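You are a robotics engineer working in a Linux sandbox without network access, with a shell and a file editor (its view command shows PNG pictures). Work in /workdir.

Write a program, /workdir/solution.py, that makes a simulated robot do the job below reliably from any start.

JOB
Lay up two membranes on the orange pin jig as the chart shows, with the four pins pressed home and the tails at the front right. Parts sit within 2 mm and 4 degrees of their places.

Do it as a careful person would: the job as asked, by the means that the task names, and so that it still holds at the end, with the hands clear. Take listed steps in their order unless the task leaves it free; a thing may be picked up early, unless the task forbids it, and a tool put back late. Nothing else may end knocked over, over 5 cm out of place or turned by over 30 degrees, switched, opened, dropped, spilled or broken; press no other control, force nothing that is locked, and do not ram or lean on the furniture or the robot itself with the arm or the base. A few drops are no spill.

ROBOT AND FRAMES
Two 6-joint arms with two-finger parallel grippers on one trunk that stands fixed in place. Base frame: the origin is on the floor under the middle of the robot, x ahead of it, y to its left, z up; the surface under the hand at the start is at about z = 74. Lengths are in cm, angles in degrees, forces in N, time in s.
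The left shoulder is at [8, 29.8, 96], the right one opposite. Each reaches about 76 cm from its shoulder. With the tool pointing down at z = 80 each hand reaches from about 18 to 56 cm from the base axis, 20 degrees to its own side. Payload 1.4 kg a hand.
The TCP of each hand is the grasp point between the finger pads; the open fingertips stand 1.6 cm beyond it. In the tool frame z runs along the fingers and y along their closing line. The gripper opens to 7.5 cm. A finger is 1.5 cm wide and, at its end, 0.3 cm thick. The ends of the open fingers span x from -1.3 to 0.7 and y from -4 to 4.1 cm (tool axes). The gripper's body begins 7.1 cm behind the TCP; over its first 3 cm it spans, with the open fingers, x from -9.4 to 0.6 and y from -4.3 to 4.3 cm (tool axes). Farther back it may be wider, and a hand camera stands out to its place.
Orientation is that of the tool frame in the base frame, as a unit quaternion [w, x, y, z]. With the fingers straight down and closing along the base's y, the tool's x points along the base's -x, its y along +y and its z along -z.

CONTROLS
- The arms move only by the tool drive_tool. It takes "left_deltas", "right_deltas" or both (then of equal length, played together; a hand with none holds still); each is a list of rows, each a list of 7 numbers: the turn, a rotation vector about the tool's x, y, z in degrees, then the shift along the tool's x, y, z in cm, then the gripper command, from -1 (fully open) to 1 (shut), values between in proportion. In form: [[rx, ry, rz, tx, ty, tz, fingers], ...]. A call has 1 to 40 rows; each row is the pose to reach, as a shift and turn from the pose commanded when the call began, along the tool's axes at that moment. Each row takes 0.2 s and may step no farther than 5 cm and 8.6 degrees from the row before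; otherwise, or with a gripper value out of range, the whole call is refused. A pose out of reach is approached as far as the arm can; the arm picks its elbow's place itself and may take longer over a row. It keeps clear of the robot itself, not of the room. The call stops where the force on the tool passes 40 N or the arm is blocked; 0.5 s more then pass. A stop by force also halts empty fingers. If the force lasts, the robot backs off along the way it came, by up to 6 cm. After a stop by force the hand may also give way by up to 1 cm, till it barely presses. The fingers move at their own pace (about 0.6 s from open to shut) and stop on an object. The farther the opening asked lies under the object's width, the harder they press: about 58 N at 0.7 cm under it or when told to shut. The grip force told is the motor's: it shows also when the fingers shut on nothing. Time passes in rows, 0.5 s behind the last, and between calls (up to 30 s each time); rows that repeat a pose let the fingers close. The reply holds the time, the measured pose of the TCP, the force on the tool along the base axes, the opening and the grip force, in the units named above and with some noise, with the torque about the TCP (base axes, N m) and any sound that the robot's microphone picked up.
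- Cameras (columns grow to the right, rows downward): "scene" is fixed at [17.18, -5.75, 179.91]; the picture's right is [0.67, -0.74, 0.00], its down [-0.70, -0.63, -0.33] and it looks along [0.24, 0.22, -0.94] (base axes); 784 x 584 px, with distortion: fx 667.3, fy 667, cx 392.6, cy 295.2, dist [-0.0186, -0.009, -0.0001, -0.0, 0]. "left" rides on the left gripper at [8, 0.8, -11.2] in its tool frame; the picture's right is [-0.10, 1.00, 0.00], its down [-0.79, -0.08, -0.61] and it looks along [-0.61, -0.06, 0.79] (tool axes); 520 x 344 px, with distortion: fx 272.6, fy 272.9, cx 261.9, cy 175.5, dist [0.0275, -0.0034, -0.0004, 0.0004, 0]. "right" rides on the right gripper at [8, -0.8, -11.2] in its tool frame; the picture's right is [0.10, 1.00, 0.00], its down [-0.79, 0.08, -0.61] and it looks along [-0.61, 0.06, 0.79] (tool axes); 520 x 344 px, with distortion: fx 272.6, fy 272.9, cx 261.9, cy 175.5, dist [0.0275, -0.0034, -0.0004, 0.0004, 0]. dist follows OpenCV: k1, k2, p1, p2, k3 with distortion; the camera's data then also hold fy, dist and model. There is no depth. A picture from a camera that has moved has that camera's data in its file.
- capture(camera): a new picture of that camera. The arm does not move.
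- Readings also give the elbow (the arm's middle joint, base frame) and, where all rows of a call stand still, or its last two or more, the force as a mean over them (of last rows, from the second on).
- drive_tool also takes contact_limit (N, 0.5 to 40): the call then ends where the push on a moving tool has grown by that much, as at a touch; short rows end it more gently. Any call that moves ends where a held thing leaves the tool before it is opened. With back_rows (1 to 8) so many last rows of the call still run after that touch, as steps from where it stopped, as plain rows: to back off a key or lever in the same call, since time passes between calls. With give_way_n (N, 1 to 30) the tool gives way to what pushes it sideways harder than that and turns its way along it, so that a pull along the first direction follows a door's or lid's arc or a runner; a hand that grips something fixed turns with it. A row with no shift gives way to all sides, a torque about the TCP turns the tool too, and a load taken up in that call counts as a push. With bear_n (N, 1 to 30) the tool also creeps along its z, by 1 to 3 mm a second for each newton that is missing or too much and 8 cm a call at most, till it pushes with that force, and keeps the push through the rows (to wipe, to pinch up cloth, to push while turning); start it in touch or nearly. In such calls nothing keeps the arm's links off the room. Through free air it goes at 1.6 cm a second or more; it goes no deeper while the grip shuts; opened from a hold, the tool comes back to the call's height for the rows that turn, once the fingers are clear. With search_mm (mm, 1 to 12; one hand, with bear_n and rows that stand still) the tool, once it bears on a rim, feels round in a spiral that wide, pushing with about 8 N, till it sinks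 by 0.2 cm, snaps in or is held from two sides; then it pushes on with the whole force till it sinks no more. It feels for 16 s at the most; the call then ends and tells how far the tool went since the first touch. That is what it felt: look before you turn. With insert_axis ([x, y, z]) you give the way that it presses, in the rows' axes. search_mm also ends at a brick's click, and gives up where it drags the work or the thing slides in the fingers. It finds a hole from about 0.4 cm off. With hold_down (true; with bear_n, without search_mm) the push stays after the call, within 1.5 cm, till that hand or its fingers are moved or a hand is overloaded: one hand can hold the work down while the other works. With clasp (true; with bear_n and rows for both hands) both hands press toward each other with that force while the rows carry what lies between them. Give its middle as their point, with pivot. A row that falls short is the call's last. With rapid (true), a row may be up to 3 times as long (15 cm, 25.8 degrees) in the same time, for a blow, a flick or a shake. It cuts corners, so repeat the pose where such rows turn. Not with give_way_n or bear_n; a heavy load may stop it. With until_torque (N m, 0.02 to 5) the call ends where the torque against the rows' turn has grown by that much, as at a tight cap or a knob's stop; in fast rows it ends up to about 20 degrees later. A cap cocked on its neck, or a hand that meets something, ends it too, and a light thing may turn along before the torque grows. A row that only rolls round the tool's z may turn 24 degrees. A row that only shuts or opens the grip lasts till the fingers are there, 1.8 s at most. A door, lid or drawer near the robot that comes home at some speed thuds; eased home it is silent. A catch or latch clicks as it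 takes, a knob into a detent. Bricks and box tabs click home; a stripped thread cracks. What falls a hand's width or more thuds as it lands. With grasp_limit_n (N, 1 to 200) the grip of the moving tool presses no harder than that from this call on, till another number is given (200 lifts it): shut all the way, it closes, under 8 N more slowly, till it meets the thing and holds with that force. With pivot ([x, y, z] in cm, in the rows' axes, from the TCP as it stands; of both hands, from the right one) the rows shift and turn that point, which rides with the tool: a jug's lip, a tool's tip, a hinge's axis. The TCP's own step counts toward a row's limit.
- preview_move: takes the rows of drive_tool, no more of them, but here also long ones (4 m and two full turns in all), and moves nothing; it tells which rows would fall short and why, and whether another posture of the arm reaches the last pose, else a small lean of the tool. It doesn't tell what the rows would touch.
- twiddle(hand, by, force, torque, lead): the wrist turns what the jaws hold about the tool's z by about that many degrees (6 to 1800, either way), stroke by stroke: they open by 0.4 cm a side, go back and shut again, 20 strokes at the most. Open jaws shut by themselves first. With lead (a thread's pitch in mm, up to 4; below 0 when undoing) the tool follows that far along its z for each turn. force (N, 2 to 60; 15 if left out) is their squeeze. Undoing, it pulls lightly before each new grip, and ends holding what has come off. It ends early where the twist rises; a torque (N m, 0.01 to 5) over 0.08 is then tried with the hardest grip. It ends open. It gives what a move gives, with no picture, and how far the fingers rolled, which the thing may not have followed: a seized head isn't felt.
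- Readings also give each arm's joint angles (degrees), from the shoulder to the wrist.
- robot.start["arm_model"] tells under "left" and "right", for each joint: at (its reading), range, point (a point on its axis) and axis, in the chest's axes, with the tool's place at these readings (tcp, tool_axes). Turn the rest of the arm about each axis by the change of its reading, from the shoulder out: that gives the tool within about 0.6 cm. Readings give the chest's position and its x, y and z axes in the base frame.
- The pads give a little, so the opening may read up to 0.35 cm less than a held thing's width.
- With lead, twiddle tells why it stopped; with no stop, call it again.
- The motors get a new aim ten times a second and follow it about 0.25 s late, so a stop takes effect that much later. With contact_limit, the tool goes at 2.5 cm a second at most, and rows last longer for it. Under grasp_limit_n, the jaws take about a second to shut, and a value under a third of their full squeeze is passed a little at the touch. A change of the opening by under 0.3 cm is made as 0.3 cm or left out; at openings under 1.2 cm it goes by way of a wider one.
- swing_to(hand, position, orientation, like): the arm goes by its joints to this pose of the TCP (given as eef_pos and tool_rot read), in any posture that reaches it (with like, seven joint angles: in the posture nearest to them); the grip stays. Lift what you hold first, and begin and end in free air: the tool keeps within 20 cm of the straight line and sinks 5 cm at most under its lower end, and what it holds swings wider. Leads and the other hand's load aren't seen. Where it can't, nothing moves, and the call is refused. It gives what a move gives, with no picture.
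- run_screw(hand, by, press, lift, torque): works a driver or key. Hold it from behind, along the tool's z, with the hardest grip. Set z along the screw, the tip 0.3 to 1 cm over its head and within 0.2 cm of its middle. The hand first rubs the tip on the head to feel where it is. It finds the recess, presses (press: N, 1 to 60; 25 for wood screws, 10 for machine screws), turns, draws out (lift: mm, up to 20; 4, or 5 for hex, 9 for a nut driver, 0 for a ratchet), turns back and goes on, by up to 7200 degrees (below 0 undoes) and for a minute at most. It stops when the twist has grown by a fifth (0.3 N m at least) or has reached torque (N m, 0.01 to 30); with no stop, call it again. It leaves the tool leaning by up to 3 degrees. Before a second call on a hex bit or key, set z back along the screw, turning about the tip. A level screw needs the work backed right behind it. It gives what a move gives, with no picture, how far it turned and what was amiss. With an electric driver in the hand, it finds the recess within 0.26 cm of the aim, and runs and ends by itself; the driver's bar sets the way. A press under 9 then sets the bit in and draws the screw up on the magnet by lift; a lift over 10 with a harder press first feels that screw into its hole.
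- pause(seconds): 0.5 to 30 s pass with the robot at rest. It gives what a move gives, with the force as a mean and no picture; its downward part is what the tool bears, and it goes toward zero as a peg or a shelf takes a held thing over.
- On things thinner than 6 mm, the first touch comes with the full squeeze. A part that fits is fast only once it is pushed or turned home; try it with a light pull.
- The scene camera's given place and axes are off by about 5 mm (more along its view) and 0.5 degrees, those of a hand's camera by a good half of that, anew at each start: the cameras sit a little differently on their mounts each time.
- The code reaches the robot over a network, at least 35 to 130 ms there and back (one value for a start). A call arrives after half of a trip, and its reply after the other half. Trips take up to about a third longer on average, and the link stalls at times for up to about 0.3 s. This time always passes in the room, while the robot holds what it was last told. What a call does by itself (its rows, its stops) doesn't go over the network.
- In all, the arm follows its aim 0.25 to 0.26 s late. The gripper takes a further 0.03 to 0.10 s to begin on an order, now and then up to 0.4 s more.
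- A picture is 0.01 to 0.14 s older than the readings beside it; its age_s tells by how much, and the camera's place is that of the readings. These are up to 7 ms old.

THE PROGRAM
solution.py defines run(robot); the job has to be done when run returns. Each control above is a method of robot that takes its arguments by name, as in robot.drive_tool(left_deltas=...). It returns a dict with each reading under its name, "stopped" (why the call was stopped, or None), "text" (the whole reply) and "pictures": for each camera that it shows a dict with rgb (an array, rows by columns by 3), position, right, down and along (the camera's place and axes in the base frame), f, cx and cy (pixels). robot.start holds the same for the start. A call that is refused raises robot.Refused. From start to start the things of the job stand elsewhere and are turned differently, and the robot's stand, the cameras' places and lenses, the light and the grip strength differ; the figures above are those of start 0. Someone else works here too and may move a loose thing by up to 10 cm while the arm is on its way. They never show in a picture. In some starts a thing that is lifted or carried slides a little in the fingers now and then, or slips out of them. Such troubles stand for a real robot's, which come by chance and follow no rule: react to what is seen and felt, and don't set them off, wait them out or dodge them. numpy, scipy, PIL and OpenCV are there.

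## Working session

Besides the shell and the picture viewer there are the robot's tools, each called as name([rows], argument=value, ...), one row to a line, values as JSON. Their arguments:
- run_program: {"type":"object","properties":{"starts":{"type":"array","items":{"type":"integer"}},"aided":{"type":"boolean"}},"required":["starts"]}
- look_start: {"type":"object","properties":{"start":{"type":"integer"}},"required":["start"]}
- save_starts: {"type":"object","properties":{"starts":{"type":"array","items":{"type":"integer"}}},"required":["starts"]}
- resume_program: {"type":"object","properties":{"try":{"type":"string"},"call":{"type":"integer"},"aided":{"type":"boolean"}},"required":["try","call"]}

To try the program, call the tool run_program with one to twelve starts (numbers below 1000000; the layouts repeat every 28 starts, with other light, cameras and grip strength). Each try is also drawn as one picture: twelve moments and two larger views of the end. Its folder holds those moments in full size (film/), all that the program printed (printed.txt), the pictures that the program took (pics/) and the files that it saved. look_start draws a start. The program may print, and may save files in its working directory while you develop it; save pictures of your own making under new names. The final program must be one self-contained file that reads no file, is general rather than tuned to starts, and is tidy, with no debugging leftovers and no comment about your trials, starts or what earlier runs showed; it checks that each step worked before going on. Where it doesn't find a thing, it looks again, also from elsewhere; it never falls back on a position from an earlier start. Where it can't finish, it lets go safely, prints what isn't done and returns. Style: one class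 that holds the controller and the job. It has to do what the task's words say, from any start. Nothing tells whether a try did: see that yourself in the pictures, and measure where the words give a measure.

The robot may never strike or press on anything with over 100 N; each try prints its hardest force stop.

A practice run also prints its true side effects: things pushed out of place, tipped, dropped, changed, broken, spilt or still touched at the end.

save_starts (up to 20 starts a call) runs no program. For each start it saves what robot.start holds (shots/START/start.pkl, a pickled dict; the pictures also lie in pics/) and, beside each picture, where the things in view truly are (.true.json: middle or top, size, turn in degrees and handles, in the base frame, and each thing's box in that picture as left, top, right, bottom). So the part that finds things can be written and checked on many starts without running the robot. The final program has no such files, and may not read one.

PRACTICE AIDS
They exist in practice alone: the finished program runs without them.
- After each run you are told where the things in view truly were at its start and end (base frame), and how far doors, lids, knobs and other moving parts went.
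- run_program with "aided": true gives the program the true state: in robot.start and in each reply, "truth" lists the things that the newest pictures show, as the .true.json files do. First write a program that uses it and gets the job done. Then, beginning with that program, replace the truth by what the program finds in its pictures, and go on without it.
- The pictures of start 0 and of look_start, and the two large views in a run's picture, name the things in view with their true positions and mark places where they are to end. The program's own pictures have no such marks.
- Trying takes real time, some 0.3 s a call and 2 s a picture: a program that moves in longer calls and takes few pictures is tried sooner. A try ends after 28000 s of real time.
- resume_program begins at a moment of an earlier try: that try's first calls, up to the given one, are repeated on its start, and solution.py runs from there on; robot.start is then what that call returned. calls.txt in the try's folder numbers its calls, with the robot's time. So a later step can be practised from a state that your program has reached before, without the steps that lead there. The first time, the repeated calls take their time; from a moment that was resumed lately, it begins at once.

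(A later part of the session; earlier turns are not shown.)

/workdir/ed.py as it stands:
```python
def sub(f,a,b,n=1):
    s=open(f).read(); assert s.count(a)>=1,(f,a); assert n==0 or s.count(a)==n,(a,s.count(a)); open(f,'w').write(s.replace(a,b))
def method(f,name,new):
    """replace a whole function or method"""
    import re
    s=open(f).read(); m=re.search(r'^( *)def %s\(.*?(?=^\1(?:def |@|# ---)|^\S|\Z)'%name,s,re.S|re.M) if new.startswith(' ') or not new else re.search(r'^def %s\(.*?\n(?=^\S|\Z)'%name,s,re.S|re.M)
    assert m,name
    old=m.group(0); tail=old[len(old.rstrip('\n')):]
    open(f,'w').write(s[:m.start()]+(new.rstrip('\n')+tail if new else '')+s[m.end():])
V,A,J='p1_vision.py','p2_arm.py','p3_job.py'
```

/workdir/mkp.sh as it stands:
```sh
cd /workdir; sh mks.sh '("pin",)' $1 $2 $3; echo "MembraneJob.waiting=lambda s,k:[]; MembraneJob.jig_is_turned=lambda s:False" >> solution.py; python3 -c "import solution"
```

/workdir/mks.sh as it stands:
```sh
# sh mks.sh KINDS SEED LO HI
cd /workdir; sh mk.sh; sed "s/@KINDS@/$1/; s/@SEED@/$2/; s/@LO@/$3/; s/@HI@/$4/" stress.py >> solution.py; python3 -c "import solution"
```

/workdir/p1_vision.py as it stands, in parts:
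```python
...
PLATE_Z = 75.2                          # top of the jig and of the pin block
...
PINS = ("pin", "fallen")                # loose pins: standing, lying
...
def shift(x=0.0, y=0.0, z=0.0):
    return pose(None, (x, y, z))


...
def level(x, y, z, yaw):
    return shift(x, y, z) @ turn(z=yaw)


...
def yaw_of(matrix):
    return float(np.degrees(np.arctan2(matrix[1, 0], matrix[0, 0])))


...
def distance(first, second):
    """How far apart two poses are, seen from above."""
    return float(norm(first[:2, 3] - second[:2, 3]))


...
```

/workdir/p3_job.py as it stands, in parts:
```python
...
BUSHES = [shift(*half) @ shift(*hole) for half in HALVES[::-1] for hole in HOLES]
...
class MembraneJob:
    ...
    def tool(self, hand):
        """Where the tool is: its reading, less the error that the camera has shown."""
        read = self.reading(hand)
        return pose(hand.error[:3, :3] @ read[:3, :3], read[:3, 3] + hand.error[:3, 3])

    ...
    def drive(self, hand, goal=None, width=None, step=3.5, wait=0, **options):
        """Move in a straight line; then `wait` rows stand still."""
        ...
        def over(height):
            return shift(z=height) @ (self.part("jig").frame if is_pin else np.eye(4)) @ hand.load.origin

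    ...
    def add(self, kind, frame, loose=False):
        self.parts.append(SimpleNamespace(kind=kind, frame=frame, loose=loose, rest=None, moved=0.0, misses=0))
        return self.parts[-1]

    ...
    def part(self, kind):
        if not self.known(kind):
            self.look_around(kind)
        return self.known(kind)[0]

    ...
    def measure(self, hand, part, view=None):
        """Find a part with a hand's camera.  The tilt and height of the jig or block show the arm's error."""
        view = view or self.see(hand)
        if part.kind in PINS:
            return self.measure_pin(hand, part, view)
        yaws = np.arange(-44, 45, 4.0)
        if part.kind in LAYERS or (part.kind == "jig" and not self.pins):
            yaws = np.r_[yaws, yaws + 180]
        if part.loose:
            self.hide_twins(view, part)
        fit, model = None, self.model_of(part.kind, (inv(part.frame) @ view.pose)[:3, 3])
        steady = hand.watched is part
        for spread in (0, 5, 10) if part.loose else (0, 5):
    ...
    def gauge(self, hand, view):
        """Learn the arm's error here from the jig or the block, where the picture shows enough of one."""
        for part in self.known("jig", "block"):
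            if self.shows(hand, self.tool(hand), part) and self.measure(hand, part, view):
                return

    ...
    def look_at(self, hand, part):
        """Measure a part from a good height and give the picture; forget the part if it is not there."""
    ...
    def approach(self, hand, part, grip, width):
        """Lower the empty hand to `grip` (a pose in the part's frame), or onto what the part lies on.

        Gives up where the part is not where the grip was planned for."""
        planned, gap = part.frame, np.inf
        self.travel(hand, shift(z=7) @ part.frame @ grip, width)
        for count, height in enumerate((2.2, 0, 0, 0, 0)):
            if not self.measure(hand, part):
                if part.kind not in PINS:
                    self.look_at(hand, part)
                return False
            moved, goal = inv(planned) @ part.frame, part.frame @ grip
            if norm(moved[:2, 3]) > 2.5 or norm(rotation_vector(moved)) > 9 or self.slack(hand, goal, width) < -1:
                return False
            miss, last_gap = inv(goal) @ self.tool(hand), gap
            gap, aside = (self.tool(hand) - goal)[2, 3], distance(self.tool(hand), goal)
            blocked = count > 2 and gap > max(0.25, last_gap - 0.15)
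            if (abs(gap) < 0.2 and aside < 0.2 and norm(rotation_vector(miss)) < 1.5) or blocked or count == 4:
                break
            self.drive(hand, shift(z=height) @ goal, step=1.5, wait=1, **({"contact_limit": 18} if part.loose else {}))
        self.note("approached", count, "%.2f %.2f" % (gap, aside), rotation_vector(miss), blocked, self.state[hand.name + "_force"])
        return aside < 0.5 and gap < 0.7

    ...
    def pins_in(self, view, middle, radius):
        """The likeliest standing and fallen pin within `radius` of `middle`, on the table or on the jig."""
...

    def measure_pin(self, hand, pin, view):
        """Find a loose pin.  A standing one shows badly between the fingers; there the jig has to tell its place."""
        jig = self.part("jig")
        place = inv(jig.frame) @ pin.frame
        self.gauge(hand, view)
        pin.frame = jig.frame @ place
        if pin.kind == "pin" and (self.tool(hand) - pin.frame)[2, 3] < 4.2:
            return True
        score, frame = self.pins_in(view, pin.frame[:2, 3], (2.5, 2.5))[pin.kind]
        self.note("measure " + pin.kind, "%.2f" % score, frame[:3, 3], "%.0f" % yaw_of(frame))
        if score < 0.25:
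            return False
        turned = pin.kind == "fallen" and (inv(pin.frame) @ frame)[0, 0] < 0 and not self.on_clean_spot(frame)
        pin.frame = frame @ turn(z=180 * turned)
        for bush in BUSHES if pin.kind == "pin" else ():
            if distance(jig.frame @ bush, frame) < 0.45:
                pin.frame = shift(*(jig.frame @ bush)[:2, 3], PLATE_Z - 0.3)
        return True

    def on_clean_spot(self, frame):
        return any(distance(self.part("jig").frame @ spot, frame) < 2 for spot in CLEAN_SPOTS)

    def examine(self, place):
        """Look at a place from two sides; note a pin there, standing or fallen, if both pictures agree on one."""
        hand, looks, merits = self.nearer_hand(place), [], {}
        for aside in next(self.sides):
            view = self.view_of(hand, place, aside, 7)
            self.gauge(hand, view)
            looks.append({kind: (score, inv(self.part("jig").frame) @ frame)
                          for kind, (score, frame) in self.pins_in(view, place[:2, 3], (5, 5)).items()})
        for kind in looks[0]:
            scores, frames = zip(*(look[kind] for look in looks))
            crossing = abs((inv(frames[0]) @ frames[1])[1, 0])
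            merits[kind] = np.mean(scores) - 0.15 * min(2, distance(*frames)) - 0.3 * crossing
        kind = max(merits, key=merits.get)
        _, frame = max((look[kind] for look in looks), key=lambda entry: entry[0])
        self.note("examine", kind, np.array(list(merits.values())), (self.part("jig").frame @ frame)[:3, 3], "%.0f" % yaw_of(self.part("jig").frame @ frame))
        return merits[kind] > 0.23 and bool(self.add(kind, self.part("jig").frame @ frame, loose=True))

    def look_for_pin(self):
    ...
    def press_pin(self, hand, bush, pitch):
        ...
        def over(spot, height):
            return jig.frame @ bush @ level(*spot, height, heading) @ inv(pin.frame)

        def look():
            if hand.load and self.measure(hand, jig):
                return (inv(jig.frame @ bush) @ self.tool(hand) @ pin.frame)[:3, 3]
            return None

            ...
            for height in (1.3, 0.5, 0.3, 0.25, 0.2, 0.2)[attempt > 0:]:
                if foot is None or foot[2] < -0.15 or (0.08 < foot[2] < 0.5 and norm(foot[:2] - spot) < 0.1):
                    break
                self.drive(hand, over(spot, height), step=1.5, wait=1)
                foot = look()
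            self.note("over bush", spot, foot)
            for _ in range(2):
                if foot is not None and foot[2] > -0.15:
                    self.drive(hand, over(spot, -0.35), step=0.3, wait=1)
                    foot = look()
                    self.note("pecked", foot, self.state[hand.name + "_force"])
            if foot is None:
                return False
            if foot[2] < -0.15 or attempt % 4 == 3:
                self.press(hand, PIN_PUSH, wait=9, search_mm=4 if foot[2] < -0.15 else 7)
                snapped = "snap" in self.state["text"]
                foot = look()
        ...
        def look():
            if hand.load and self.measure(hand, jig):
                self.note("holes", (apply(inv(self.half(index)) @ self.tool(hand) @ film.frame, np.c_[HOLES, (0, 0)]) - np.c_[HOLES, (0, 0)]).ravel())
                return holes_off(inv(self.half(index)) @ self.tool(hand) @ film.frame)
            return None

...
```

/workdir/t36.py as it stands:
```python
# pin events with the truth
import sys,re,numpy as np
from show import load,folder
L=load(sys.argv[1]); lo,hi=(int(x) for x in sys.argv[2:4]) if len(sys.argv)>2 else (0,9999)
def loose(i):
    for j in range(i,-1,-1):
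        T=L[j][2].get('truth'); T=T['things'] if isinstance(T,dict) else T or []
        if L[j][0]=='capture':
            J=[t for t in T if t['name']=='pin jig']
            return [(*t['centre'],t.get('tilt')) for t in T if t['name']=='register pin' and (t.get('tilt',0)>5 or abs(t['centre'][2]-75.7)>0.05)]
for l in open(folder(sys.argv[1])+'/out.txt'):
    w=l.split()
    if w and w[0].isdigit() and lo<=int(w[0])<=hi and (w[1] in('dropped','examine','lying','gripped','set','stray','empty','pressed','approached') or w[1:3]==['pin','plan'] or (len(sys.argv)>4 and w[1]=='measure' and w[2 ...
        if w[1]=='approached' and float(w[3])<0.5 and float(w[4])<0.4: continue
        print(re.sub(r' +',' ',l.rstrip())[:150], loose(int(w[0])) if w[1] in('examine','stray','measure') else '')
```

run_program(starts=[2,25,6,20], aided=true)

```text
start 2: the program ran to its end; ended at 996 s after 664 calls; force stops 0; side effects: none; picture: runs/038_start2/film.png
truly, at the start (base frame, cm): pin jig middle [52.9, 2.2, 74.6], turned 103.0 degrees; clear keypad film middle [37.5, 29.6, 76.0], turned -83.0 degrees; green keypad film middle [46.4, 30.6, 76.0], turned -83.0 degrees; white spacer film middle [55.2, 33.6, 76.0], turned -83.0 degrees; white spacer film middle [33.4, -27.0, 76.0], turned -83.0 degrees; clear keypad film middle [42.6, -27.8, 76.0], turned -83.0 degrees; green keypad film middle [51.5, -26.7, 76.0], turned -83.0 degrees; register pin middle [32.2, 10.4, 75.7], turned -82.0 degrees; register pin middle [32.7, 7.1, 75.7], turned -82.0 degrees; register pin middle [33.2, 3.7, 75.7], turned -82.0 degrees; register pin middle [36.8, -9.1, 75.5], turned -173.0 degrees; pin block middle [32.9, 5.4, 74.6], turned -82.0 degrees; film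 rest middle [42.3, -25.9, 75.0], turned -83.0 degrees; film rest middle [46.2, 32.5, 75.0], turned -83.0 degrees
truly, at the end (base frame, cm): pin jig middle [53.1, 2.2, 74.6], turned 103.0 degrees; clear keypad film middle [37.5, 29.6, 76.0], turned -83.0 degrees; green keypad film middle [46.4, 30.6, 76.0], turned -83.0 degrees; white spacer film middle [55.2, 33.6, 76.0], turned -83.0 degrees; white spacer film middle [33.4, -27.0, 76.0], turned -83.0 degrees; clear keypad film middle [42.6, -27.8, 76.0], turned -83.0 degrees; green keypad film middle [51.5, -26.7, 76.0], turned -83.0 degrees; register pin middle [58.0, -6.0, 75.7], turned -78.0 degrees; register pin middle [46.3, 7.5, 75.7], turned -115.0 degrees; register pin middle [49.9, -7.9, 75.7], turned 65.0 degrees; register pin middle [48.6, -0.3, 75.6], turned -122.0 degrees; door lever middle [8.9, 72.2, 102.1], turned to -0.0 degrees (shut 0.0, open 40.0); film rest middle [46.2, 32.5, 75.0], turned -83.0 degrees; film rest middle [42.3, -25.9, 75.0], turned -83.0 degrees
truly, parts that move: door lever turns from 0 (shut) to 40 (open) degrees: -0 at the start, -0 to -0 on the way, -0 at the end
Not finished: a pin could not be set

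start 25: the program ran to its end; ended at 954 s after 701 calls; force stops 1, the hardest at 41 N; side effects: none; picture: runs/038_start25/film.png
truly, at the start (base frame, cm): pin jig middle [47.1, 5.0, 74.6], turned 92.0 degrees; clear keypad film middle [34.7, 33.6, 76.0], turned -89.0 degrees; green keypad film middle [43.7, 33.7, 76.0], turned -89.0 degrees; white spacer film middle [52.7, 35.7, 76.0], turned -89.0 degrees; white spacer film middle [35.6, -22.4, 76.0], turned -82.0 degrees; clear keypad film middle [44.8, -23.0, 76.0], turned -82.0 degrees; green keypad film middle [53.7, -21.7, 76.0], turned -82.0 degrees; register pin middle [34.0, 9.5, 75.5], turned -38.0 degrees; register pin middle [33.2, 0.4, 75.7], turned -86.0 degrees; register pin middle [33.4, -3.0, 75.7], turned -86.0 degrees; register pin middle [33.7, -6.4, 75.7], turned -86.0 degrees; pin block middle [33.3, -1.3, 74.6], turned -86.0 degrees; film rest middle [44.6, -21.1, 75.0], turned -82.0 degrees; film rest middle [43.7, 35.6, 75.0], turned -89.0 degrees
truly, at the end (base frame, cm): pin jig middle [47.2, 4.6, 74.6], turned 93.0 degrees; clear keypad film middle [34.7, 33.6, 76.0], turned -89.0 degrees; green keypad film middle [43.7, 33.7, 76.0], turned -89.0 degrees; white spacer film middle [52.7, 35.7, 76.0], turned -89.0 degrees; white spacer film middle [35.6, -22.4, 76.0], turned -82.0 degrees; clear keypad film middle [44.8, -23.0, 76.0], turned -82.0 degrees; green keypad film middle [53.7, -21.7, 76.0], turned -82.0 degrees; register pin middle [49.8, 11.5, 75.7], turned -29.0 degrees; register pin middle [41.4, 11.1, 75.7], turned -107.0 degrees; register pin middle [50.5, -4.3, 75.7], turned -40.0 degrees; register pin middle [42.1, -4.7, 75.7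], turned -144.0 degrees; film rest middle [43.7, 35.6, 75.0], turned -89.0 degrees; film rest middle [44.6, -21.1, 75.0], turned -82.0 degrees

start 6: the program ran to its end; ended at 436 s after 254 calls; force stops 0; side effects: none; picture: runs/038_start6/film.png
truly, at the start (base frame, cm): pin jig middle [43.5, 14.0, 74.6], turned -90.0 degrees; clear keypad film middle [33.2, 44.3, 76.0], turned -89.0 degrees; green keypad film middle [42.2, 44.5, 76.0], turned -89.0 degrees; white spacer film middle [51.1, 46.5, 76.0], turned -89.0 degrees; white spacer film middle [34.5, -20.9, 76.0], turned -64.0 degrees; clear keypad film middle [43.4, -18.7, 76.0], turned -64.0 degrees; green keypad film middle [51.5, -14.8, 76.0], turned -64.0 degrees; register pin middle [28.5, 17.7, 75.7], turned -98.0 degrees; register pin middle [28.0, 14.3, 75.7], turned -98.0 degrees; register pin middle [27.6, 10.9, 75.7], turned -98.0 degrees; register pin middle [27.1, 7.5, 75.7], turned -98.0 degrees; pin block middle [27.8, 12.6, 74.6], turned -98.0 degrees; film rest middle [42.6, -17.0, 75.0], turned -64.0 degrees; film rest middle [42.2, 46.4, 75.0], turned -89.0 degrees; lay-up chart middle [70.8, 15.6, 87.3], turned -91.0 degrees
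truly, at the end (base frame, cm): pin jig middle [43.5, 14.0, 74.6], turned -90.0 degrees; clear keypad film middle [33.2, 44.3, 76.0], turned -89.0 degrees; green keypad film middle [42.2, 44.5, 76.0], turned -89.0 degrees; white spacer film middle [51.1, 46.5, 76.0], turned -89.0 degrees; white spacer film middle [34.5, -20.9, 76.0], turned -64.0 degrees; clear keypad film middle [43.4, -18.7, 76.0], turned -64.0 degrees; green keypad film middle [51.5, -14.8, 76.0], turned -64.0 degrees; register pin middle [49.0, 23.1, 75.7], turned -93.0 degrees; register pin middle [48.6, 8.5, 75.6], turned 164.0 degrees; register pin middle [27.5, 10.9, 75.7], turned -97.0 degrees; register pin middle [27.1, 7.6, 75.7], turned -97.0 degrees; film rest middle [42.2, 46.4, 75.0], turned -89.0 degrees; pin block middle [27.7, 12.6, 74.6], turned -97.0 degrees; film rest middle [42.6, -17.0, 75.0], turned -64.0 degrees; digital scale middle [59.8, -70.0, 96.9], turned -90.0 degrees
truly, parts that move: door lever turns from 0 (shut) to 40 (open) degrees: -0 at the start, -0 to -0 on the way, -0 at the end
Not finished: a pin could not be set

start 20: the program ran to its end; ended at 568 s after 409 calls; force stops 0; side effects: none; picture: runs/038_start20/film.png
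truly, at the start (base frame, cm): pin jig middle [46.9, 6.0, 74.6], turned -76.0 degrees; clear keypad film middle [35.6, 36.1, 76.0], turned -100.0 degrees; green keypad film middle [44.5, 34.6, 76.0], turned -100.0 degrees; white spacer film middle [53.7, 34.9, 76.0], turned -100.0 degrees; white spacer film middle [35.6, -26.2, 76.0], turned -76.0 degrees; clear keypad film middle [44.8, -25.9, 76.0], turned -76.0 degrees; green keypad film middle [53.5, -23.7, 76.0], turned -76.0 degrees; register pin middle [30.1, 16.9, 75.7], turned -104.0 degrees; register pin middle [29.2, 13.6, 75.7], turned -104.0 degrees; register pin middle [28.4, 10.3, 75.7], turned -104.0 degrees; register pin middle [27.6, 7.0, 75.7], turned -104.0 degrees; pin block middle [28.8, 11.9, 74.6], turned -104.0 degrees; film rest middle [44.4, -24.0, 75.0], turned -76.0 degrees; film rest middle [44.8, 36.4, 75.0], turned -100.0 degrees; lay-up chart middle [72.3, 2.2, 87.3], turned -91.0 degrees
truly, at the end (base frame, cm): pin jig middle [47.1, 6.1, 74.6], turned -76.0 degrees; clear keypad film middle [35.6, 36.1, 76.0], turned -100.0 degrees; green keypad film middle [44.5, 34.6, 76.0], turned -100.0 degrees; white spacer film middle [53.7, 34.9, 76.0], turned -100.0 degrees; white spacer film middle [35.6, -26.2, 76.0], turned -76.0 degrees; clear keypad film middle [44.8, -25.9, 76.0], turned -76.0 degrees; green keypad film middle [53.5, -23.7, 76.0], turned -76.0 degrees; register pin middle [50.3, 16.2, 75.7], turned -93.0 degrees; register pin middle [42.1, 14.2, 75.7], turned 4.0 degrees; register pin middle [54.0, 0.9, 75.7], turned -125.0 degrees; register pin middle [45.9, -1.1, 75.7], turned 106.0 degrees; film rest middle [44.8, 36.4, 75.0], turned -100.0 degrees; door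 lever middle [3.9, 72.2, 102.1], turned to -0.0 degrees (shut 0.0, open 40.0); film rest middle [44.4, -24.0, 75.0], turned -76.0 degrees; pin block middle [28.7, 11.9, 74.6], turned -103.0 degrees
truly, parts that move: door lever turns from 0 (shut) to 40 (open) degrees: -0 at the start, -0 to -0 on the way, -0 at the end
```

```bash
cd /workdir && python3 t36.py 38_6 40 130 m | cut -c1-170 | head -30; echo; python3 t36.py 38_2 400 1000 m | cut -c1-170 | head -60; python3 chk.py 38 | grep -o "[0-9]*:FORCE"; grep -n "force" runs/038_start25/out.txt | grep -v bears | cut -c1-200 | head
```

```text
41 measure fallen 0.73 [30.27 20.88 74. ] 44 [(32.0, 19.0, 74.4, 90)]
43 measure fallen 0.71 [30.15 20.69 74. ] 42 [(32.0, 19.0, 74.4, 90)]
45 measure fallen 0.65 [30. 20.6 74. ] 42 [(32.0, 19.0, 74.4, 90)]
47 gripped 0.68 [-0.03 0.08 -0.05] [-0.16 0.4 0.03] up 0.05 [0.05, 0.01, 0.01] 
55 set down [42.22 15.29 75.56] [0.5 0.87 0. ] [-4.2, 2.4, 7.6] [0.12, 0.02, 0.0] 
63 examine fallen [0.12 0.96] [42.96 16.54 75.2 ] 60 [(44.7, 15.1, 75.6, 90)]
63 lying left 0.1 [0.67 0. 1.72] tilt 33 [42.45 15.71 77.48] 52 
65 measure fallen 0.66 [42.52 16.64 75.2 ] 56 [(44.7, 15.1, 75.6, 90)]
67 measure fallen 0.95 [42.37 16.6 75.2 ] 58 [(44.7, 15.1, 75.6, 90)]
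69 measure fallen 0.97 [42.31 16.63 75.2 ] 60 [(44.7, 15.1, 75.6, 90)]
71 measure fallen 0.95 [42.37 16.69 75.2 ] 60 [(44.7, 15.1, 75.6, 90)]
73 measure fallen 0.97 [42.42 16.65 75.2 ] 60 [(44.7, 15.1, 75.6, 90)]
75 gripped 0.68 [ 0.13 -0. 0.16] [ 0.31 1.5 -1.01] up -0.06 [0.08, -0.08, -0.02] 
83 set down [42.68 16.83 75.14] [0.03 0.06 1. ] [-3.3, 0.7, 7.9] [-0.06, 0.02, 0.07] 
93 examine pin [0.58 0.11] [42.95 16.99 75.2 ] 0 [(44.9, 15.4, 76.7, 0)]
93 pin plan 0 pin left 10 0 -0.5 
95 measure pin 0.51 [42.96 16.8 75.2 ] 0 [(44.9, 15.4, 76.7, 0)]
97 measure pin 0.57 [42.99 16.79 75.2 ] 0 [(44.9, 15.4, 76.7, 0)]
114 pressed True [-0.01 -0.05 -1.02] 
116 pin plan 1 block left 10 1.7 0.3 

407 set down [50.35 -1.88 75.57] [-0.81 0.58 0. ] [0.9, -0.9, 8.0] [0.02, 0.09, 0.06] 
415 examine fallen [0.03 0.94] [48.75 -0.58 75.2 ] 142 [(48.3, -0.1, 75.6, 90)]
415 lying right 2.1 [0.67 0. 1.72] tilt 33 [47.78 -0.21 77.48] 52 
417 measure fallen 0.95 [48.74 -0.82 75.2 ] 144 [(48.3, -0.1, 75.6, 90)]
419 measure fallen 0.94 [48.84 -0.93 75.2 ] 142 [(48.3, -0.1, 75.6, 90)]
421 measure fallen 0.88 [48.87 -0.95 75.2 ] 146 [(48.3, -0.1, 75.6, 90)]
423 measure fallen 0.78 [48.87 -0.95 75.2 ] 146 [(48.3, -0.1, 75.6, 90)]
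425 gripped 0.69 [ 0.12 -0.04 0.26] [-0.42 2.72 0.31] up -0.15 [0.08, 0.15, 0.01] 
434 set down [49.8 -0.81 74.87] [ 0.05 -0.03 1. ] [-4.6, -3.3, 7.7] [0.02, 0.0, -0.05] 
441 examine fallen [0.17 0.22] [50.83 -0.05 75.2 ] 30 [(49.3, -0.2, 76.7, 0)]
445 examine pin [0.46 0.13] [49.34 -0.98 75.2 ] -0 [(49.3, -0.2, 76.7, 0)]
445 pin plan 3 pin left 20 0 1.0 
448 measure pin 0.33 [50.09 -0.97 75.2 ] 0 [(49.3, -0.2, 76.7, 0)]
450 measure pin 0.36 [50.68 -1.66 75.2 ] 0 [(49.3, -0.2, 76.7, 0)]
491 examine fallen [0.37 0.72] [56.29 9.33 75.2 ] -6 [(55.3, 10.2, 75.6, 90)]
491 lying left 16.4 [-0.8 0. 1.64] tilt 30 [52.01 0.96 76.84] 30 
493 measure fallen 0.94 [55.98 9.56 75.2 ] 174 [(55.3, 10.2, 75.6, 90)]
495 measure fallen 0.96 [56.53 9.51 75.2 ] 0 [(55.3, 10.2, 75.6, 90)]
497 measure fallen 0.81 [55.8 9.53 75.2 ] 176 [(55.3, 10.2, 75.6, 90)]
499 measure fallen 0.85 [56.44 9.49 75.2 ] 0 [(55.3, 10.2, 75.6, 90)]
501 measure fallen 0.83 [55.87 9.48 75.2 ] 176 [(55.3, 10.2, 75.6, 90)]
501 approached 4 0.21 0.52 [-1.35 0.12 -2.87] False [-6.2, 3.2, 0.8] 
501 lying left inf [-0. -0.9 1.6] tilt 0 [48.56 -0.52 76.8 ] 0 
506 examine fallen [0.41 0.8 ] [56. 9.41 75.2 ] -6 [(55.3, 10.2, 75.6, 90)]
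506 lying left 15.1 [-0.8 0. 1.64] tilt 30 [51.67 1.04 76.84] 30 
508 measure fallen 0.95 [56.28 9.52 75.2 ] -4 [(55.3, 10.2, 75.6, 90)]
510 measure fallen 0.96 [56.06 9.52 75.2 ] 172 [(55.3, 10.2, 75.6, 90)]
512 measure fallen 0.89 [56.58 9.67 75.2 ] 0 [(55.3, 10.2, 75.6, 90)]
514 measure fallen 0.83 [55.85 9.49 75.2 ] 176 [(55.3, 10.2, 75.6, 90)]
516 measure fallen 0.82 [56.43 9.39 75.2 ] 2 [(55.3, 10.2, 75.6, 90)]
516 approached 4 -0.23 0.51 [ 2.29 -0.27 4.31] False [-0.5, 0.5, -0.9] 
516 lying left inf [-0. -0.9 1.6] tilt 0 [48.51 -0.58 76.8 ] 0 
521 examine fallen [0.45 0.83] [56.18 9.49 75.2 ] -6 [(55.3, 10.2, 75.6, 90)]
521 lying left 15.8 [-0.8 0. 1.64] tilt 30 [51.83 1.09 76.84] 30 
523 measure fallen 0.95 [55.91 9.55 75.2 ] 172 [(55.3, 10.2, 75.6, 90)]
525 measure fallen 0.96 [55.92 9.53 75.2 ] 172 [(55.3, 10.2, 75.6, 90)]
527 measure fallen 0.87 [56.47 9.39 75.2 ] -2 [(55.3, 10.2, 75.6, 90)]
529 measure fallen 0.81 [55.83 9.42 75.2 ] 174 [(55.3, 10.2, 75.6, 90)]
531 measure fallen 0.87 [55.85 9.65 75.2 ] 174 [(55.2, 10.2, 75.6, 90)]
533 gripped 0.66 [-0.16 -0.27 0.23] [-0.4 -0.42 -0.36] up -0.12 [-0.11, 0.01, -0.01] 
541 set down [52.34 0.92 75.59] [ 0.17 -0.99 0.01] [-6.9, 5.0, 9.4] [0.02, -0.07, -0.03] 
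548 examine fallen [0.1 0.62] [52.69 -0.18 75.2 ] 96 [(52.1, 0.8, 75.6, 90)]
548 lying left 8.2 [ 0.8 -0. 1.64] tilt 30 [48.32 -0.3 76.84] 30 
550 measure fallen 0.94 [52.78 -0.25 75.2 ] 100 [(52.1, 0.8, 75.6, 90)]
552 measure fallen 0.92 [52.71 -0.21 75.2 ] 98 [(52.1, 0.8, 75.6, 90)]
554 measure fallen 0.90 [52.8 -0.35 75.2 ] 96 [(52.1, 0.8, 75.6, 90)]
556 measure fallen 0.89 [52.87 -0.43 75.2 ] 98 [(52.1, 0.8, 75.6, 90)]
558 measure fallen 0.81 [52.89 -1.11 75.2 ] -84 [(52.1, 0.8, 75.6, 90)]
558 lying right 8.7 [0.67 0. 1.72] tilt 33 [51.91 -1.07 77.48] 52 
562 measure fallen 0.64 [51.47 0.69 75.2 ] 94 [(52.1, 0.8, 75.6, 90)]
567 examine fallen [-0.04 0.9 ] [52.46 -0.19 75.2 ] 96 [(52.1, 0.8, 75.6, 90)]
567 lying left 8.2 [ 0.8 -0. 1.64] tilt 30 [48.09 -0.3 76.84] 30 
569 measure fallen 0.90 [52.83 -0.55 75.2 ] -82 [(52.1, 0.8, 75.6, 90)]
569 lying left inf [0.67 0. 1.72] tilt 33 [53.06 -1.32 77.48] 52 
575 examine fallen [0.17 0.41] [52.43 0.2 75.2 ] 92 [(52.1, 0.8, 75.6, 90)]
575 lying left 6.7 [0.67 0. 1.72] tilt 33 [52.25 0.69 77.48] 52 
578 measure fallen 0.88 [52.16 -0.25 75.2 ] 100 [(52.1, 0.8, 75.6, 90)]
578 lying left 8.0 [ 0.8 -0. 1.64] tilt 30 [47.9 -0.47 76.84] 30 
583 measure fallen 0.95 [52.7 -0.47 75.2 ] 100 [(52.1, 0.8, 75.6, 90)]
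585 measure fallen 0.92 [52.76 -0.22 75.2 ] 102 [(52.1, 0.8, 75.6, 90)]
329:FORCE
245:   # 329 drive_tool ['stopped in row 4 (right hand): the force on the tool passed its limit at 41 N (the readings are from after the stop); the commanded pose is now the measured one']
```

```bash
cd /workdir && python3 t36.py 38_6 116 400 m | cut -c1-170 | head -24; echo; python3 t36.py 38_25 300 345 m | cut -c1-170 | head -30; sed -n 236,250p runs/038_start25/out.txt | cut -c1-200
```

```text
116 pin plan 1 block left 10 1.7 0.3 
131 dropped pin [47.08 8.87 76.58] 
137 examine fallen [0.52 0.63] [48.77 8.4 75.2 ] -10 [(49.7, 7.1, 76.2, 39)]
137 lying left 7.0 [-0.41 0. 1.67] tilt 15 [38.6 16.99 76.87] 15 
139 measure fallen 0.87 [48.56 8.08 75.2 ] -16 [(49.7, 7.1, 76.2, 39)]
141 measure fallen 0.90 [48.83 7.81 75.2 ] -18 [(49.7, 7.1, 76.2, 39)]
143 measure fallen 0.69 [48.73 7.84 75.2 ] 156 [(49.7, 7.1, 76.2, 39)]
143 lying left 7.0 [-0.41 0. 1.67] tilt 15 [38.54 16.73 76.87] 15 
146 measure fallen 0.87 [48.58 7.94 75.2 ] -22 [(49.7, 7.1, 76.2, 39)]
148 measure fallen 0.93 [48.95 7.8 75.2 ] -20 [(49.7, 7.1, 76.2, 39)]
150 measure fallen 0.71 [49.37 7.76 75.2 ] -22 [(49.7, 7.1, 76.2, 39)]
152 measure fallen 0.69 [49.42 7.78 75.2 ] -24 [(49.7, 7.1, 76.2, 39)]
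154 measure fallen 0.71 [49.09 7.79 75.2 ] -20 [(49.7, 7.1, 76.2, 39)]
154 approached 4 -0.03 0.43 [0.81 0.06 4. ] False [-6.7, 4.4, 1.4] 
156 gripped 0.0 [-0.33 0.27 0.1 ] [ 0.9 -0.18 4.1 ] up -0.01 [0.05, 0.01, 0.02] 
162 examine fallen [0.34 0.71] [46.68 9.75 75.2 ] -108 [(48.6, 8.5, 75.6, 90)]
162 lying left 6.0 [-0. 0. 1.6] tilt 0 [38.62 16.5 76.8 ] 0 
164 measure fallen 0.47 [46.7 10.33 75.2 ] 96 [(48.6, 8.5, 75.6, 90)]
164 lying left 6.3 [-0. 0. 1.6] tilt 0 [38.48 16.27 76.8 ] 0 
166 measure fallen 0.77 [46.65 9.74 75.2 ] -108 [(48.6, 8.5, 75.6, 90)]
170 examine fallen [0.1 0.77] [46.75 9.99 75.2 ] -110 [(48.6, 8.5, 75.6, 90)]
170 lying left 6.0 [-0. 0. 1.6] tilt 0 [38.56 16.63 76.8 ] 0 
173 measure fallen 0.52 [45.94 6.86 75.2 ] 62 [(48.6, 8.5, 75.6, 90)]
173 lying left 6.0 [-0. 0. 1.6] tilt 0 [38.49 16.19 76.8 ] 0 

332 pressed False [ 0.08 -0.11 0.36] 
316 measure right jig fit 0.99 n 339 [1.   1.   0.97 0.  ] tilt 0.7 d [ 0.    0.   -0.51] moved [ 0.04 -0.16  0.  ] 0.0 at [45.99  5.66 75.2 ] 92
318 measure right jig fit 1.00 n 341 [1. 1. 1. 0.] tilt 0.0 d [ 0.    0.   -0.03] moved [-0.03 -0.05  0.  ] -0.1 at [46.04  5.63 75.2 ] 92
320 measure right jig fit 1.00 n 343 [1.   1.   0.99 0.  ] tilt 0.1 d [ 0.    0.   -0.02] moved [-0.09 -0.02  0.  ] -0.1 at [46.07  5.55 75.2 ] 92
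322 measure right jig fit 1.00 n 342 [1.   1.   0.99 0.  ] tilt 0.1 d [0.   0.   0.03] moved [-0.08 -0.09  0.  ] -0.1 at [46.16  5.47 75.2 ] 92
324 measure right jig fit 1.00 n 343 [1.   1.   0.99 0.  ] tilt 0.1 d [-0.    0.    0.03] moved [0.04 0.05 0.  ] 0.1 at [46.11  5.51 75.2 ] 92
326 measure right jig fit 1.00 n 342 [1. 1. 1. 0.] tilt 0.1 d [0.   0.   0.05] moved [0.04 0.01 0.  ] 0.1 at [46.11  5.55 75.2 ] 92
326 over bush [ 0.   -0.15] [ 0.11 -0.09  0.35]
328 measure right jig fit 1.00 n 341 [1. 1. 1. 0.] tilt 0.6 d [0.   0.   0.51] moved [-0.17  0.14  0.  ] -0.0 at [45.97  5.37 75.2 ] 92
328 pecked [ 0.12 -0.11  0.34] [-10.9, -5.7, 31.1]
   # 329 drive_tool ['stopped in row 4 (right hand): the force on the tool passed its limit at 41 N (the readings are from after the stop); the commanded pose is now the measured one']
330 measure right jig fit 1.00 n 341 [1. 1. 1. 0.] tilt 0.6 d [ 0.    0.   -0.76] moved [ 0.04 -0.18  0.  ] -0.0 at [46.15  5.42 75.2 ] 92
330 pecked [ 0.11 -0.09  0.34] [-5.6, -2.5, 12.3]
   # 331 drive_tool ['the right tool went since the first touch: [0.13, -0.11, 0.01]']
332 measure right jig fit 0.99 n 345 [1.   1.   0.97 0.  ] tilt 0.2 d [ 0.   0.  -0.1] moved [-0.13 -0.19  0.  ] -0.2 at [46.35  5.29 75.2 ] 92
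332 pressed False [ 0.08 -0.11  0.36]
```

```bash
cd /workdir && python3 show.py 38_6 3 0.9 160 162 164 166 173 175;  python3 t36.py 38_6 173 400 m | cut -c1-100 | head -24
```

```text
173 measure fallen 0.52 [45.94 6.86 75.2 ] 62 [(48.6, 8.5, 75.6, 90)]
173 lying left 6.0 [-0. 0. 1.6] tilt 0 [38.49 16.19 76.8 ] 0 
175 measure fallen 0.88 [46.5 9.69 75.2 ] -108 [(48.6, 8.5, 75.6, 90)]
179 examine fallen [0.05 0.75] [46.85 9.94 75.2 ] -104 [(48.6, 8.5, 75.6, 90)]
179 lying left 6.0 [-0. 0. 1.6] tilt 0 [38.62 16.58 76.8 ] 0 
181 measure fallen 0.45 [45.76 6.85 75.2 ] -112 [(48.6, 8.5, 75.6, 90)]
181 lying left 6.0 [-0. 0. 1.6] tilt 0 [38.5 16.21 76.8 ] 0 
183 measure fallen 0.88 [46.55 9.61 75.2 ] -108 [(48.6, 8.5, 75.6, 90)]
187 examine fallen [0.28 0.72] [46.9 9.86 75.2 ] -102 [(48.6, 8.5, 75.6, 90)]
187 lying left 6.0 [-0. 0. 1.6] tilt 0 [38.65 16.53 76.8 ] 0 
189 measure fallen 0.48 [46.48 9.51 75.2 ] -108 [(48.6, 8.5, 75.6, 90)]
191 measure fallen 0.54 [46.18 9.59 75.2 ] 46 [(48.6, 8.5, 75.6, 90)]
191 lying left 6.0 [-0. 0. 1.6] tilt 0 [38.42 16.16 76.8 ] 0 
194 measure fallen 0.63 [46.45 9.45 75.2 ] -108 [(48.6, 8.5, 75.6, 90)]
198 examine fallen [-0.05 0.77] [46.8 10.1 75.2] -108 [(48.6, 8.5, 75.6, 90)]
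198 lying left 6.0 [-0. 0. 1.6] tilt 0 [38.62 16.65 76.8 ] 0 
200 measure fallen 0.46 [45.41 7.87 75.2 ] -152 [(48.6, 8.5, 75.6, 90)]
200 lying left 6.4 [ 0. -0.3 1.6] tilt 0 [42.77 16.26 76.8 ] 0 
202 measure fallen 0.83 [46.62 9.88 75.2 ] -104 [(48.6, 8.5, 75.6, 90)]
206 examine fallen [0.1 0.75] [46.82 9.98 75.2 ] -110 [(48.6, 8.5, 75.6, 90)]
206 lying left 6.0 [-0. 0. 1.6] tilt 0 [38.62 16.63 76.8 ] 0 
208 measure fallen 0.45 [46.39 6.97 75.2 ] 52 [(48.6, 8.5, 75.6, 90)]
208 lying left 6.0 [-0. 0. 1.6] tilt 0 [38.46 16.19 76.8 ] 0 
210 measure fallen 0.87 [46.49 9.5 75.2 ] -108 [(48.6, 8.5, 75.6, 90)]
```

View /workdir/pics/a.png

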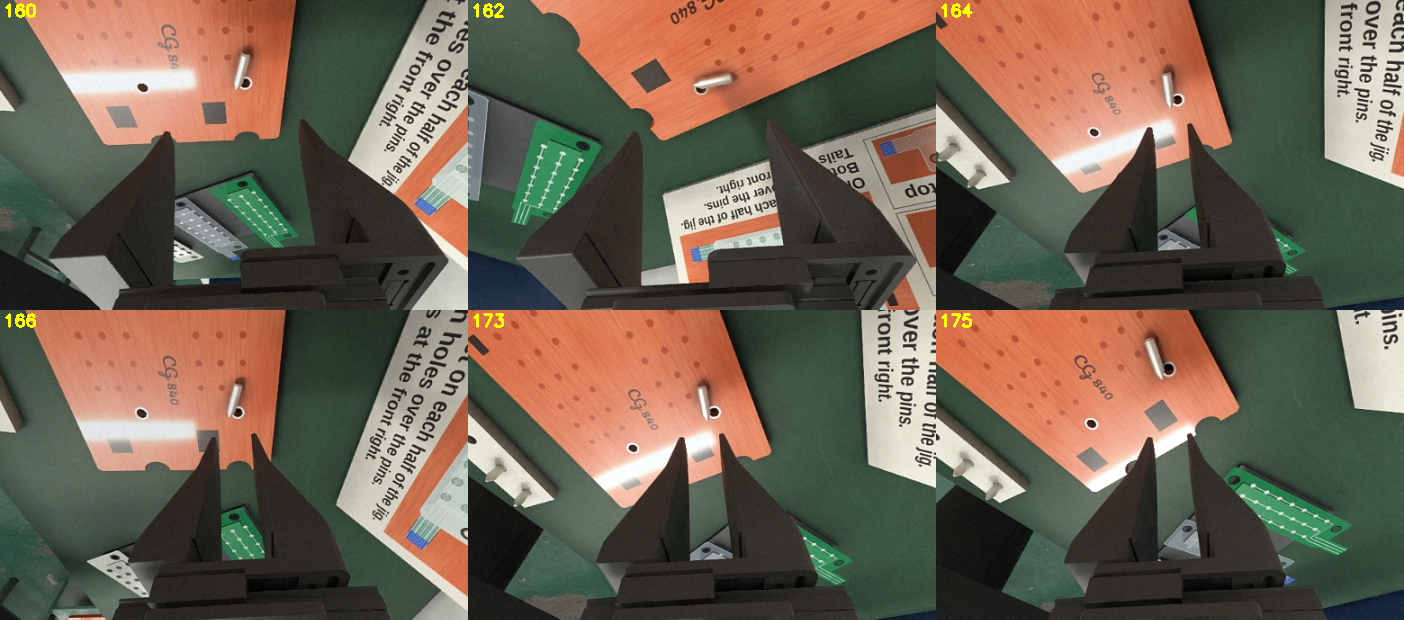

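```bash
cd /workdir && cat > e1.py <<'EOF'
from ed import *
method(J,'measure_pin','''    def measure_pin(self, hand, pin, view):
        """Follow a loose pin by the jig, and mend its place where the picture shows it well.

        A standing pin shows badly between the fingers.  The way a fallen one points is decided by vote."""
        jig = self.part("jig")
        place = inv(jig.frame) @ pin.frame
        self.gauge(hand, view)
        pin.frame = jig.frame @ place
        score, frame = self.pins_in(view, pin.frame[:2, 3], (1.2, 1.2))[pin.kind]
        self.note("measure " + pin.kind, "%.2f" % score, frame[:3, 3], "%.0f" % yaw_of(frame))
        agreement = (inv(pin.frame) @ frame)[0, 0]
        if pin.kind == "fallen" and score > 0.5 and abs(agreement) > 0.9:
            pin.votes += np.sign(agreement) * self.on_clean_spot(frame)
            if agreement < 0 <= pin.votes:
                frame = frame @ level((inv(frame) @ pin.frame)[0, 3], 0, 0, 180)
            pin.frame, pin.votes = frame, abs(pin.votes)
        elif pin.kind == "pin" and score > 0.4 and (self.tool(hand) - frame)[2, 3] > 4.2:
            bush = min(jig.frame @ BUSHES, key=lambda bush: distance(bush, frame))
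            pin.frame = shift(*bush[:2, 3], PLATE_Z - 0.3) if distance(bush, frame) < 0.45 else frame
        return True
''')
sub(J,'''                if part.kind not in PINS:
                    self.look_at(hand, part)
                return False
            moved, goal''','''                self.look_at(hand, part)
                return False
            moved, goal''')
sub(J,'''rest=None, moved=0.0, misses=0))''','''rest=None, moved=0, misses=0, votes=1))''')
sub(J,'''self.drive(hand, over(spot, -0.35), step=0.3, wait=1)''','''self.drive(hand, over(spot, -0.35), step=0.3, wait=1, contact_limit=25)''')
sub(J,'''        _, frame = max((look[kind] for look in looks), key=lambda entry: entry[0])
''','''        _, frame = max((look[kind] for look in looks), key=lambda entry: entry[0])
        frame = self.part("jig").frame @ frame
        frame = frame if kind == "fallen" else shift(*frame[:3, 3])
''')
sub(J,'''(self.part("jig").frame @ frame)[:3, 3], "%.0f" % yaw_of(self.part("jig").frame @ frame))
        return merits[kind] > 0.23 and bool(self.add(kind, self.part("jig").frame @ frame, loose=True))''','''frame[:3, 3], "%.0f" % yaw_of(frame))
        return merits[kind] > 0.23 and bool(self.add(kind, frame, loose=True))''')
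EOF
python3 e1.py; python3 - <<'EOF'
from ed import *
sub(J,'''        frame = self.part("jig").frame @ frame
        frame = frame if kind == "fallen" else shift(*frame[:3, 3])
''','''        frame = self.part("jig").frame @ frame
''')
EOF
sh mkp.sh 1 2 16
```

```text
(no output)
```

run_program(starts=[2,6,11,24], aided=true)

```text
start 2: the program ran to its end; ended at 814 s after 539 calls; force stops 0; side effects: none; picture: runs/039_start2/film.png
truly, at the start (base frame, cm): pin jig middle [52.9, 2.2, 74.6], turned 103.0 degrees; clear keypad film middle [37.5, 29.6, 76.0], turned -83.0 degrees; green keypad film middle [46.4, 30.6, 76.0], turned -83.0 degrees; white spacer film middle [55.2, 33.6, 76.0], turned -83.0 degrees; white spacer film middle [33.4, -27.0, 76.0], turned -83.0 degrees; clear keypad film middle [42.6, -27.8, 76.0], turned -83.0 degrees; green keypad film middle [51.5, -26.7, 76.0], turned -83.0 degrees; register pin middle [32.2, 10.4, 75.7], turned -82.0 degrees; register pin middle [32.7, 7.1, 75.7], turned -82.0 degrees; register pin middle [33.2, 3.7, 75.7], turned -82.0 degrees; register pin middle [36.8, -9.1, 75.5], turned -173.0 degrees; pin block middle [32.9, 5.4, 74.6], turned -82.0 degrees; film rest middle [42.3, -25.9, 75.0], turned -83.0 degrees; film rest middle [46.2, 32.5, 75.0], turned -83.0 degrees
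truly, at the end (base frame, cm): pin jig middle [55.3, 3.2, 74.6], turned 108.0 degrees; clear keypad film middle [37.5, 29.6, 76.0], turned -83.0 degrees; green keypad film middle [46.4, 30.6, 76.0], turned -83.0 degrees; white spacer film middle [55.2, 33.6, 76.0], turned -83.0 degrees; white spacer film middle [33.4, -27.0, 76.0], turned -83.0 degrees; clear keypad film middle [42.6, -27.8, 76.0], turned -83.0 degrees; green keypad film middle [51.5, -26.7, 76.0], turned -83.0 degrees; register pin middle [48.0, 7.8, 75.7], turned -116.0 degrees; register pin middle [60.9, -4.6, 75.7], turned 31.0 degrees; register pin middle [53.0, -7.2, 75.7], turned 129.0 degrees; register pin middle [55.9, 10.4, 75.8], turned 147.0 degrees; door lever middle [8.9, 72.2, 102.1], turned to -0.0 degrees (shut 0.0, open 40.0); film rest middle [46.2, 32.5, 75.0], turned -83.0 degrees; film rest middle [42.3, -25.9, 75.0], turned -83.0 degrees
truly, parts that move: door lever turns from 0 (shut) to 40 (open) degrees: -0 at the start, -0 to -0 on the way, -0 at the end

start 6: the program ran to its end; ended at 558 s after 364 calls; force stops 0; side effects: none; picture: runs/039_start6/film.png
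truly, at the start (base frame, cm): pin jig middle [43.5, 14.0, 74.6], turned -90.0 degrees; clear keypad film middle [33.2, 44.3, 76.0], turned -89.0 degrees; green keypad film middle [42.2, 44.5, 76.0], turned -89.0 degrees; white spacer film middle [51.1, 46.5, 76.0], turned -89.0 degrees; white spacer film middle [34.5, -20.9, 76.0], turned -64.0 degrees; clear keypad film middle [43.4, -18.7, 76.0], turned -64.0 degrees; green keypad film middle [51.5, -14.8, 76.0], turned -64.0 degrees; register pin middle [28.5, 17.7, 75.7], turned -98.0 degrees; register pin middle [28.0, 14.3, 75.7], turned -98.0 degrees; register pin middle [27.6, 10.9, 75.7], turned -98.0 degrees; register pin middle [27.1, 7.5, 75.7], turned -98.0 degrees; pin block middle [27.8, 12.6, 74.6], turned -98.0 degrees; film rest middle [42.6, -17.0, 75.0], turned -64.0 degrees; film rest middle [42.2, 46.4, 75.0], turned -89.0 degrees; lay-up chart middle [70.8, 15.6, 87.3], turned -91.0 degrees
truly, at the end (base frame, cm): pin jig middle [43.7, 14.0, 74.6], turned -90.0 degrees; clear keypad film middle [33.2, 44.3, 76.0], turned -89.0 degrees; green keypad film middle [42.2, 44.5, 76.0], turned -89.0 degrees; white spacer film middle [51.1, 46.5, 76.0], turned -89.0 degrees; white spacer film middle [34.5, -20.9, 76.0], turned -64.0 degrees; clear keypad film middle [43.4, -18.7, 76.0], turned -64.0 degrees; green keypad film middle [51.5, -14.8, 76.0], turned -64.0 degrees; register pin middle [49.2, 23.1, 75.7], turned -4.0 degrees; register pin middle [49.1, 7.3, 75.7], turned -97.0 degrees; register pin middle [40.8, 23.1, 75.7], turned -120.0 degrees; register pin middle [40.7, 7.3, 75.7], turned -82.0 degrees; film rest middle [42.2, 46.4, 75.0], turned -89.0 degrees; pin block middle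 [27.5, 12.6, 74.6], turned -97.0 degrees; film rest middle [42.6, -17.0, 75.0], turned -64.0 degrees; digital scale middle [59.8, -70.0, 96.9], turned -90.0 degrees
truly, parts that move: door lever turns from 0 (shut) to 40 (open) degrees: -0 at the start, -0 to -0 on the way, -0 at the end

start 11: the program ran to its end; ended at 483 s after 384 calls; force stops 1, the hardest at 41 N; side effects: none; picture: runs/039_start11/film.png
truly, at the start (base frame, cm): pin jig middle [43.5, 14.0, 74.6], turned -90.0 degrees; clear keypad film middle [28.2, 40.8, 76.0], turned -81.0 degrees; green keypad film middle [37.1, 42.3, 76.0], turned -81.0 degrees; white spacer film middle [45.7, 45.6, 76.0], turned -81.0 degrees; white spacer film middle [32.5, -10.6, 76.0], turned -116.0 degrees; clear keypad film middle [39.8, -16.3, 76.0], turned -116.0 degrees; green keypad film middle [47.9, -20.2, 76.0], turned -116.0 degrees; register pin middle [26.6, 23.0, 75.7], turned -90.0 degrees; register pin middle [26.6, 19.6, 75.7], turned -90.0 degrees; register pin middle [26.6, 16.2, 75.7], turned -90.0 degrees; register pin middle [26.6, 12.8, 75.7], turned -90.0 degrees; pin block middle [26.6, 17.9, 74.6], turned -90.0 degrees; film rest middle [40.6, -14.6, 75.0], turned -116.0 degrees; film rest middle [36.8, 44.2, 75.0], turned -81.0 degrees; lay-up chart middle [71.2, 22.9, 87.3], turned -92.0 degrees
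truly, at the end (base frame, cm): pin jig middle [43.5, 13.9, 74.6], turned -90.0 degrees; clear keypad film middle [28.2, 40.8, 76.0], turned -81.0 degrees; green keypad film middle [37.1, 42.3, 76.0], turned -81.0 degrees; white spacer film middle [45.7, 45.6, 76.0], turned -81.0 degrees; white spacer film middle [32.5, -10.6, 76.0], turned -116.0 degrees; clear keypad film middle [39.8, -16.3, 76.0], turned -116.0 degrees; green keypad film middle [47.9, -20.2, 76.0], turned -116.0 degrees; register pin middle [40.6, 23.1, 75.7], turned -98.0 degrees; register pin middle [40.6, 7.2, 75.7], turned -109.0 degrees; register pin middle [49.0, 23.0, 75.7], turned 100.0 degrees; register pin middle [49.0, 7.2, 75.7], turned 168.0 degrees; film rest middle [36.8, 44.2, 75.0], turned -81.0 degrees; pin block middle [26.7, 17.8, 74.6], turned -90.0 degrees; film rest middle [40.6, -14.6, 75.0], turned -116.0 degrees

start 24: the program ran to its end; ended at 656 s after 409 calls; force stops 0; side effects: none; picture: runs/039_start24/film.png
truly, at the start (base frame, cm): pin jig middle [45.8, 7.0, 74.6], turned -90.0 degrees; clear keypad film middle [31.0, 33.7, 76.0], turned -88.0 degrees; green keypad film middle [40.0, 34.0, 76.0], turned -88.0 degrees; white spacer film middle [49.0, 36.2, 76.0], turned -88.0 degrees; white spacer film middle [37.3, -19.0, 76.0], turned -114.0 degrees; clear keypad film middle [44.7, -24.5, 76.0], turned -114.0 degrees; green keypad film middle [52.9, -28.2, 76.0], turned -114.0 degrees; register pin middle [30.8, 8.1, 75.7], turned -85.0 degrees; register pin middle [31.1, 4.7, 75.7], turned -85.0 degrees; register pin middle [31.4, 1.4, 75.7], turned -85.0 degrees; register pin middle [31.6, -2.0, 75.7], turned -85.0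 degrees; pin block middle [31.2, 3.0, 74.6], turned -85.0 degrees; film rest middle [45.5, -22.7, 75.0], turned -114.0 degrees; film rest middle [40.0, 35.9, 75.0], turned -88.0 degrees; lay-up chart middle [68.8, 13.6, 87.3], turned -83.0 degrees
truly, at the end (base frame, cm): pin jig middle [45.9, 7.0, 74.6], turned -90.0 degrees; clear keypad film middle [31.0, 33.7, 76.0], turned -88.0 degrees; green keypad film middle [40.0, 34.0, 76.0], turned -88.0 degrees; white spacer film middle [49.0, 36.2, 76.0], turned -88.0 degrees; white spacer film middle [37.3, -19.0, 76.0], turned -114.0 degrees; clear keypad film middle [44.7, -24.5, 76.0], turned -114.0 degrees; green keypad film middle [52.9, -28.2, 76.0], turned -114.0 degrees; register pin middle [51.3, 0.3, 75.7], turned -4.0 degrees; register pin middle [51.4, 16.1, 75.7], turned -102.0 degrees; register pin middle [43.0, 16.1, 75.7], turned -96.0 degrees; register pin middle [41.1, 0.2, 75.6], turned 146.0 degrees; film rest middle [40.0, 35.9, 75.0], turned -88.0 degrees; film rest middle [45.5, -22.7, 75.0], turned -114.0 degrees
Not finished: a pin could not be set
```

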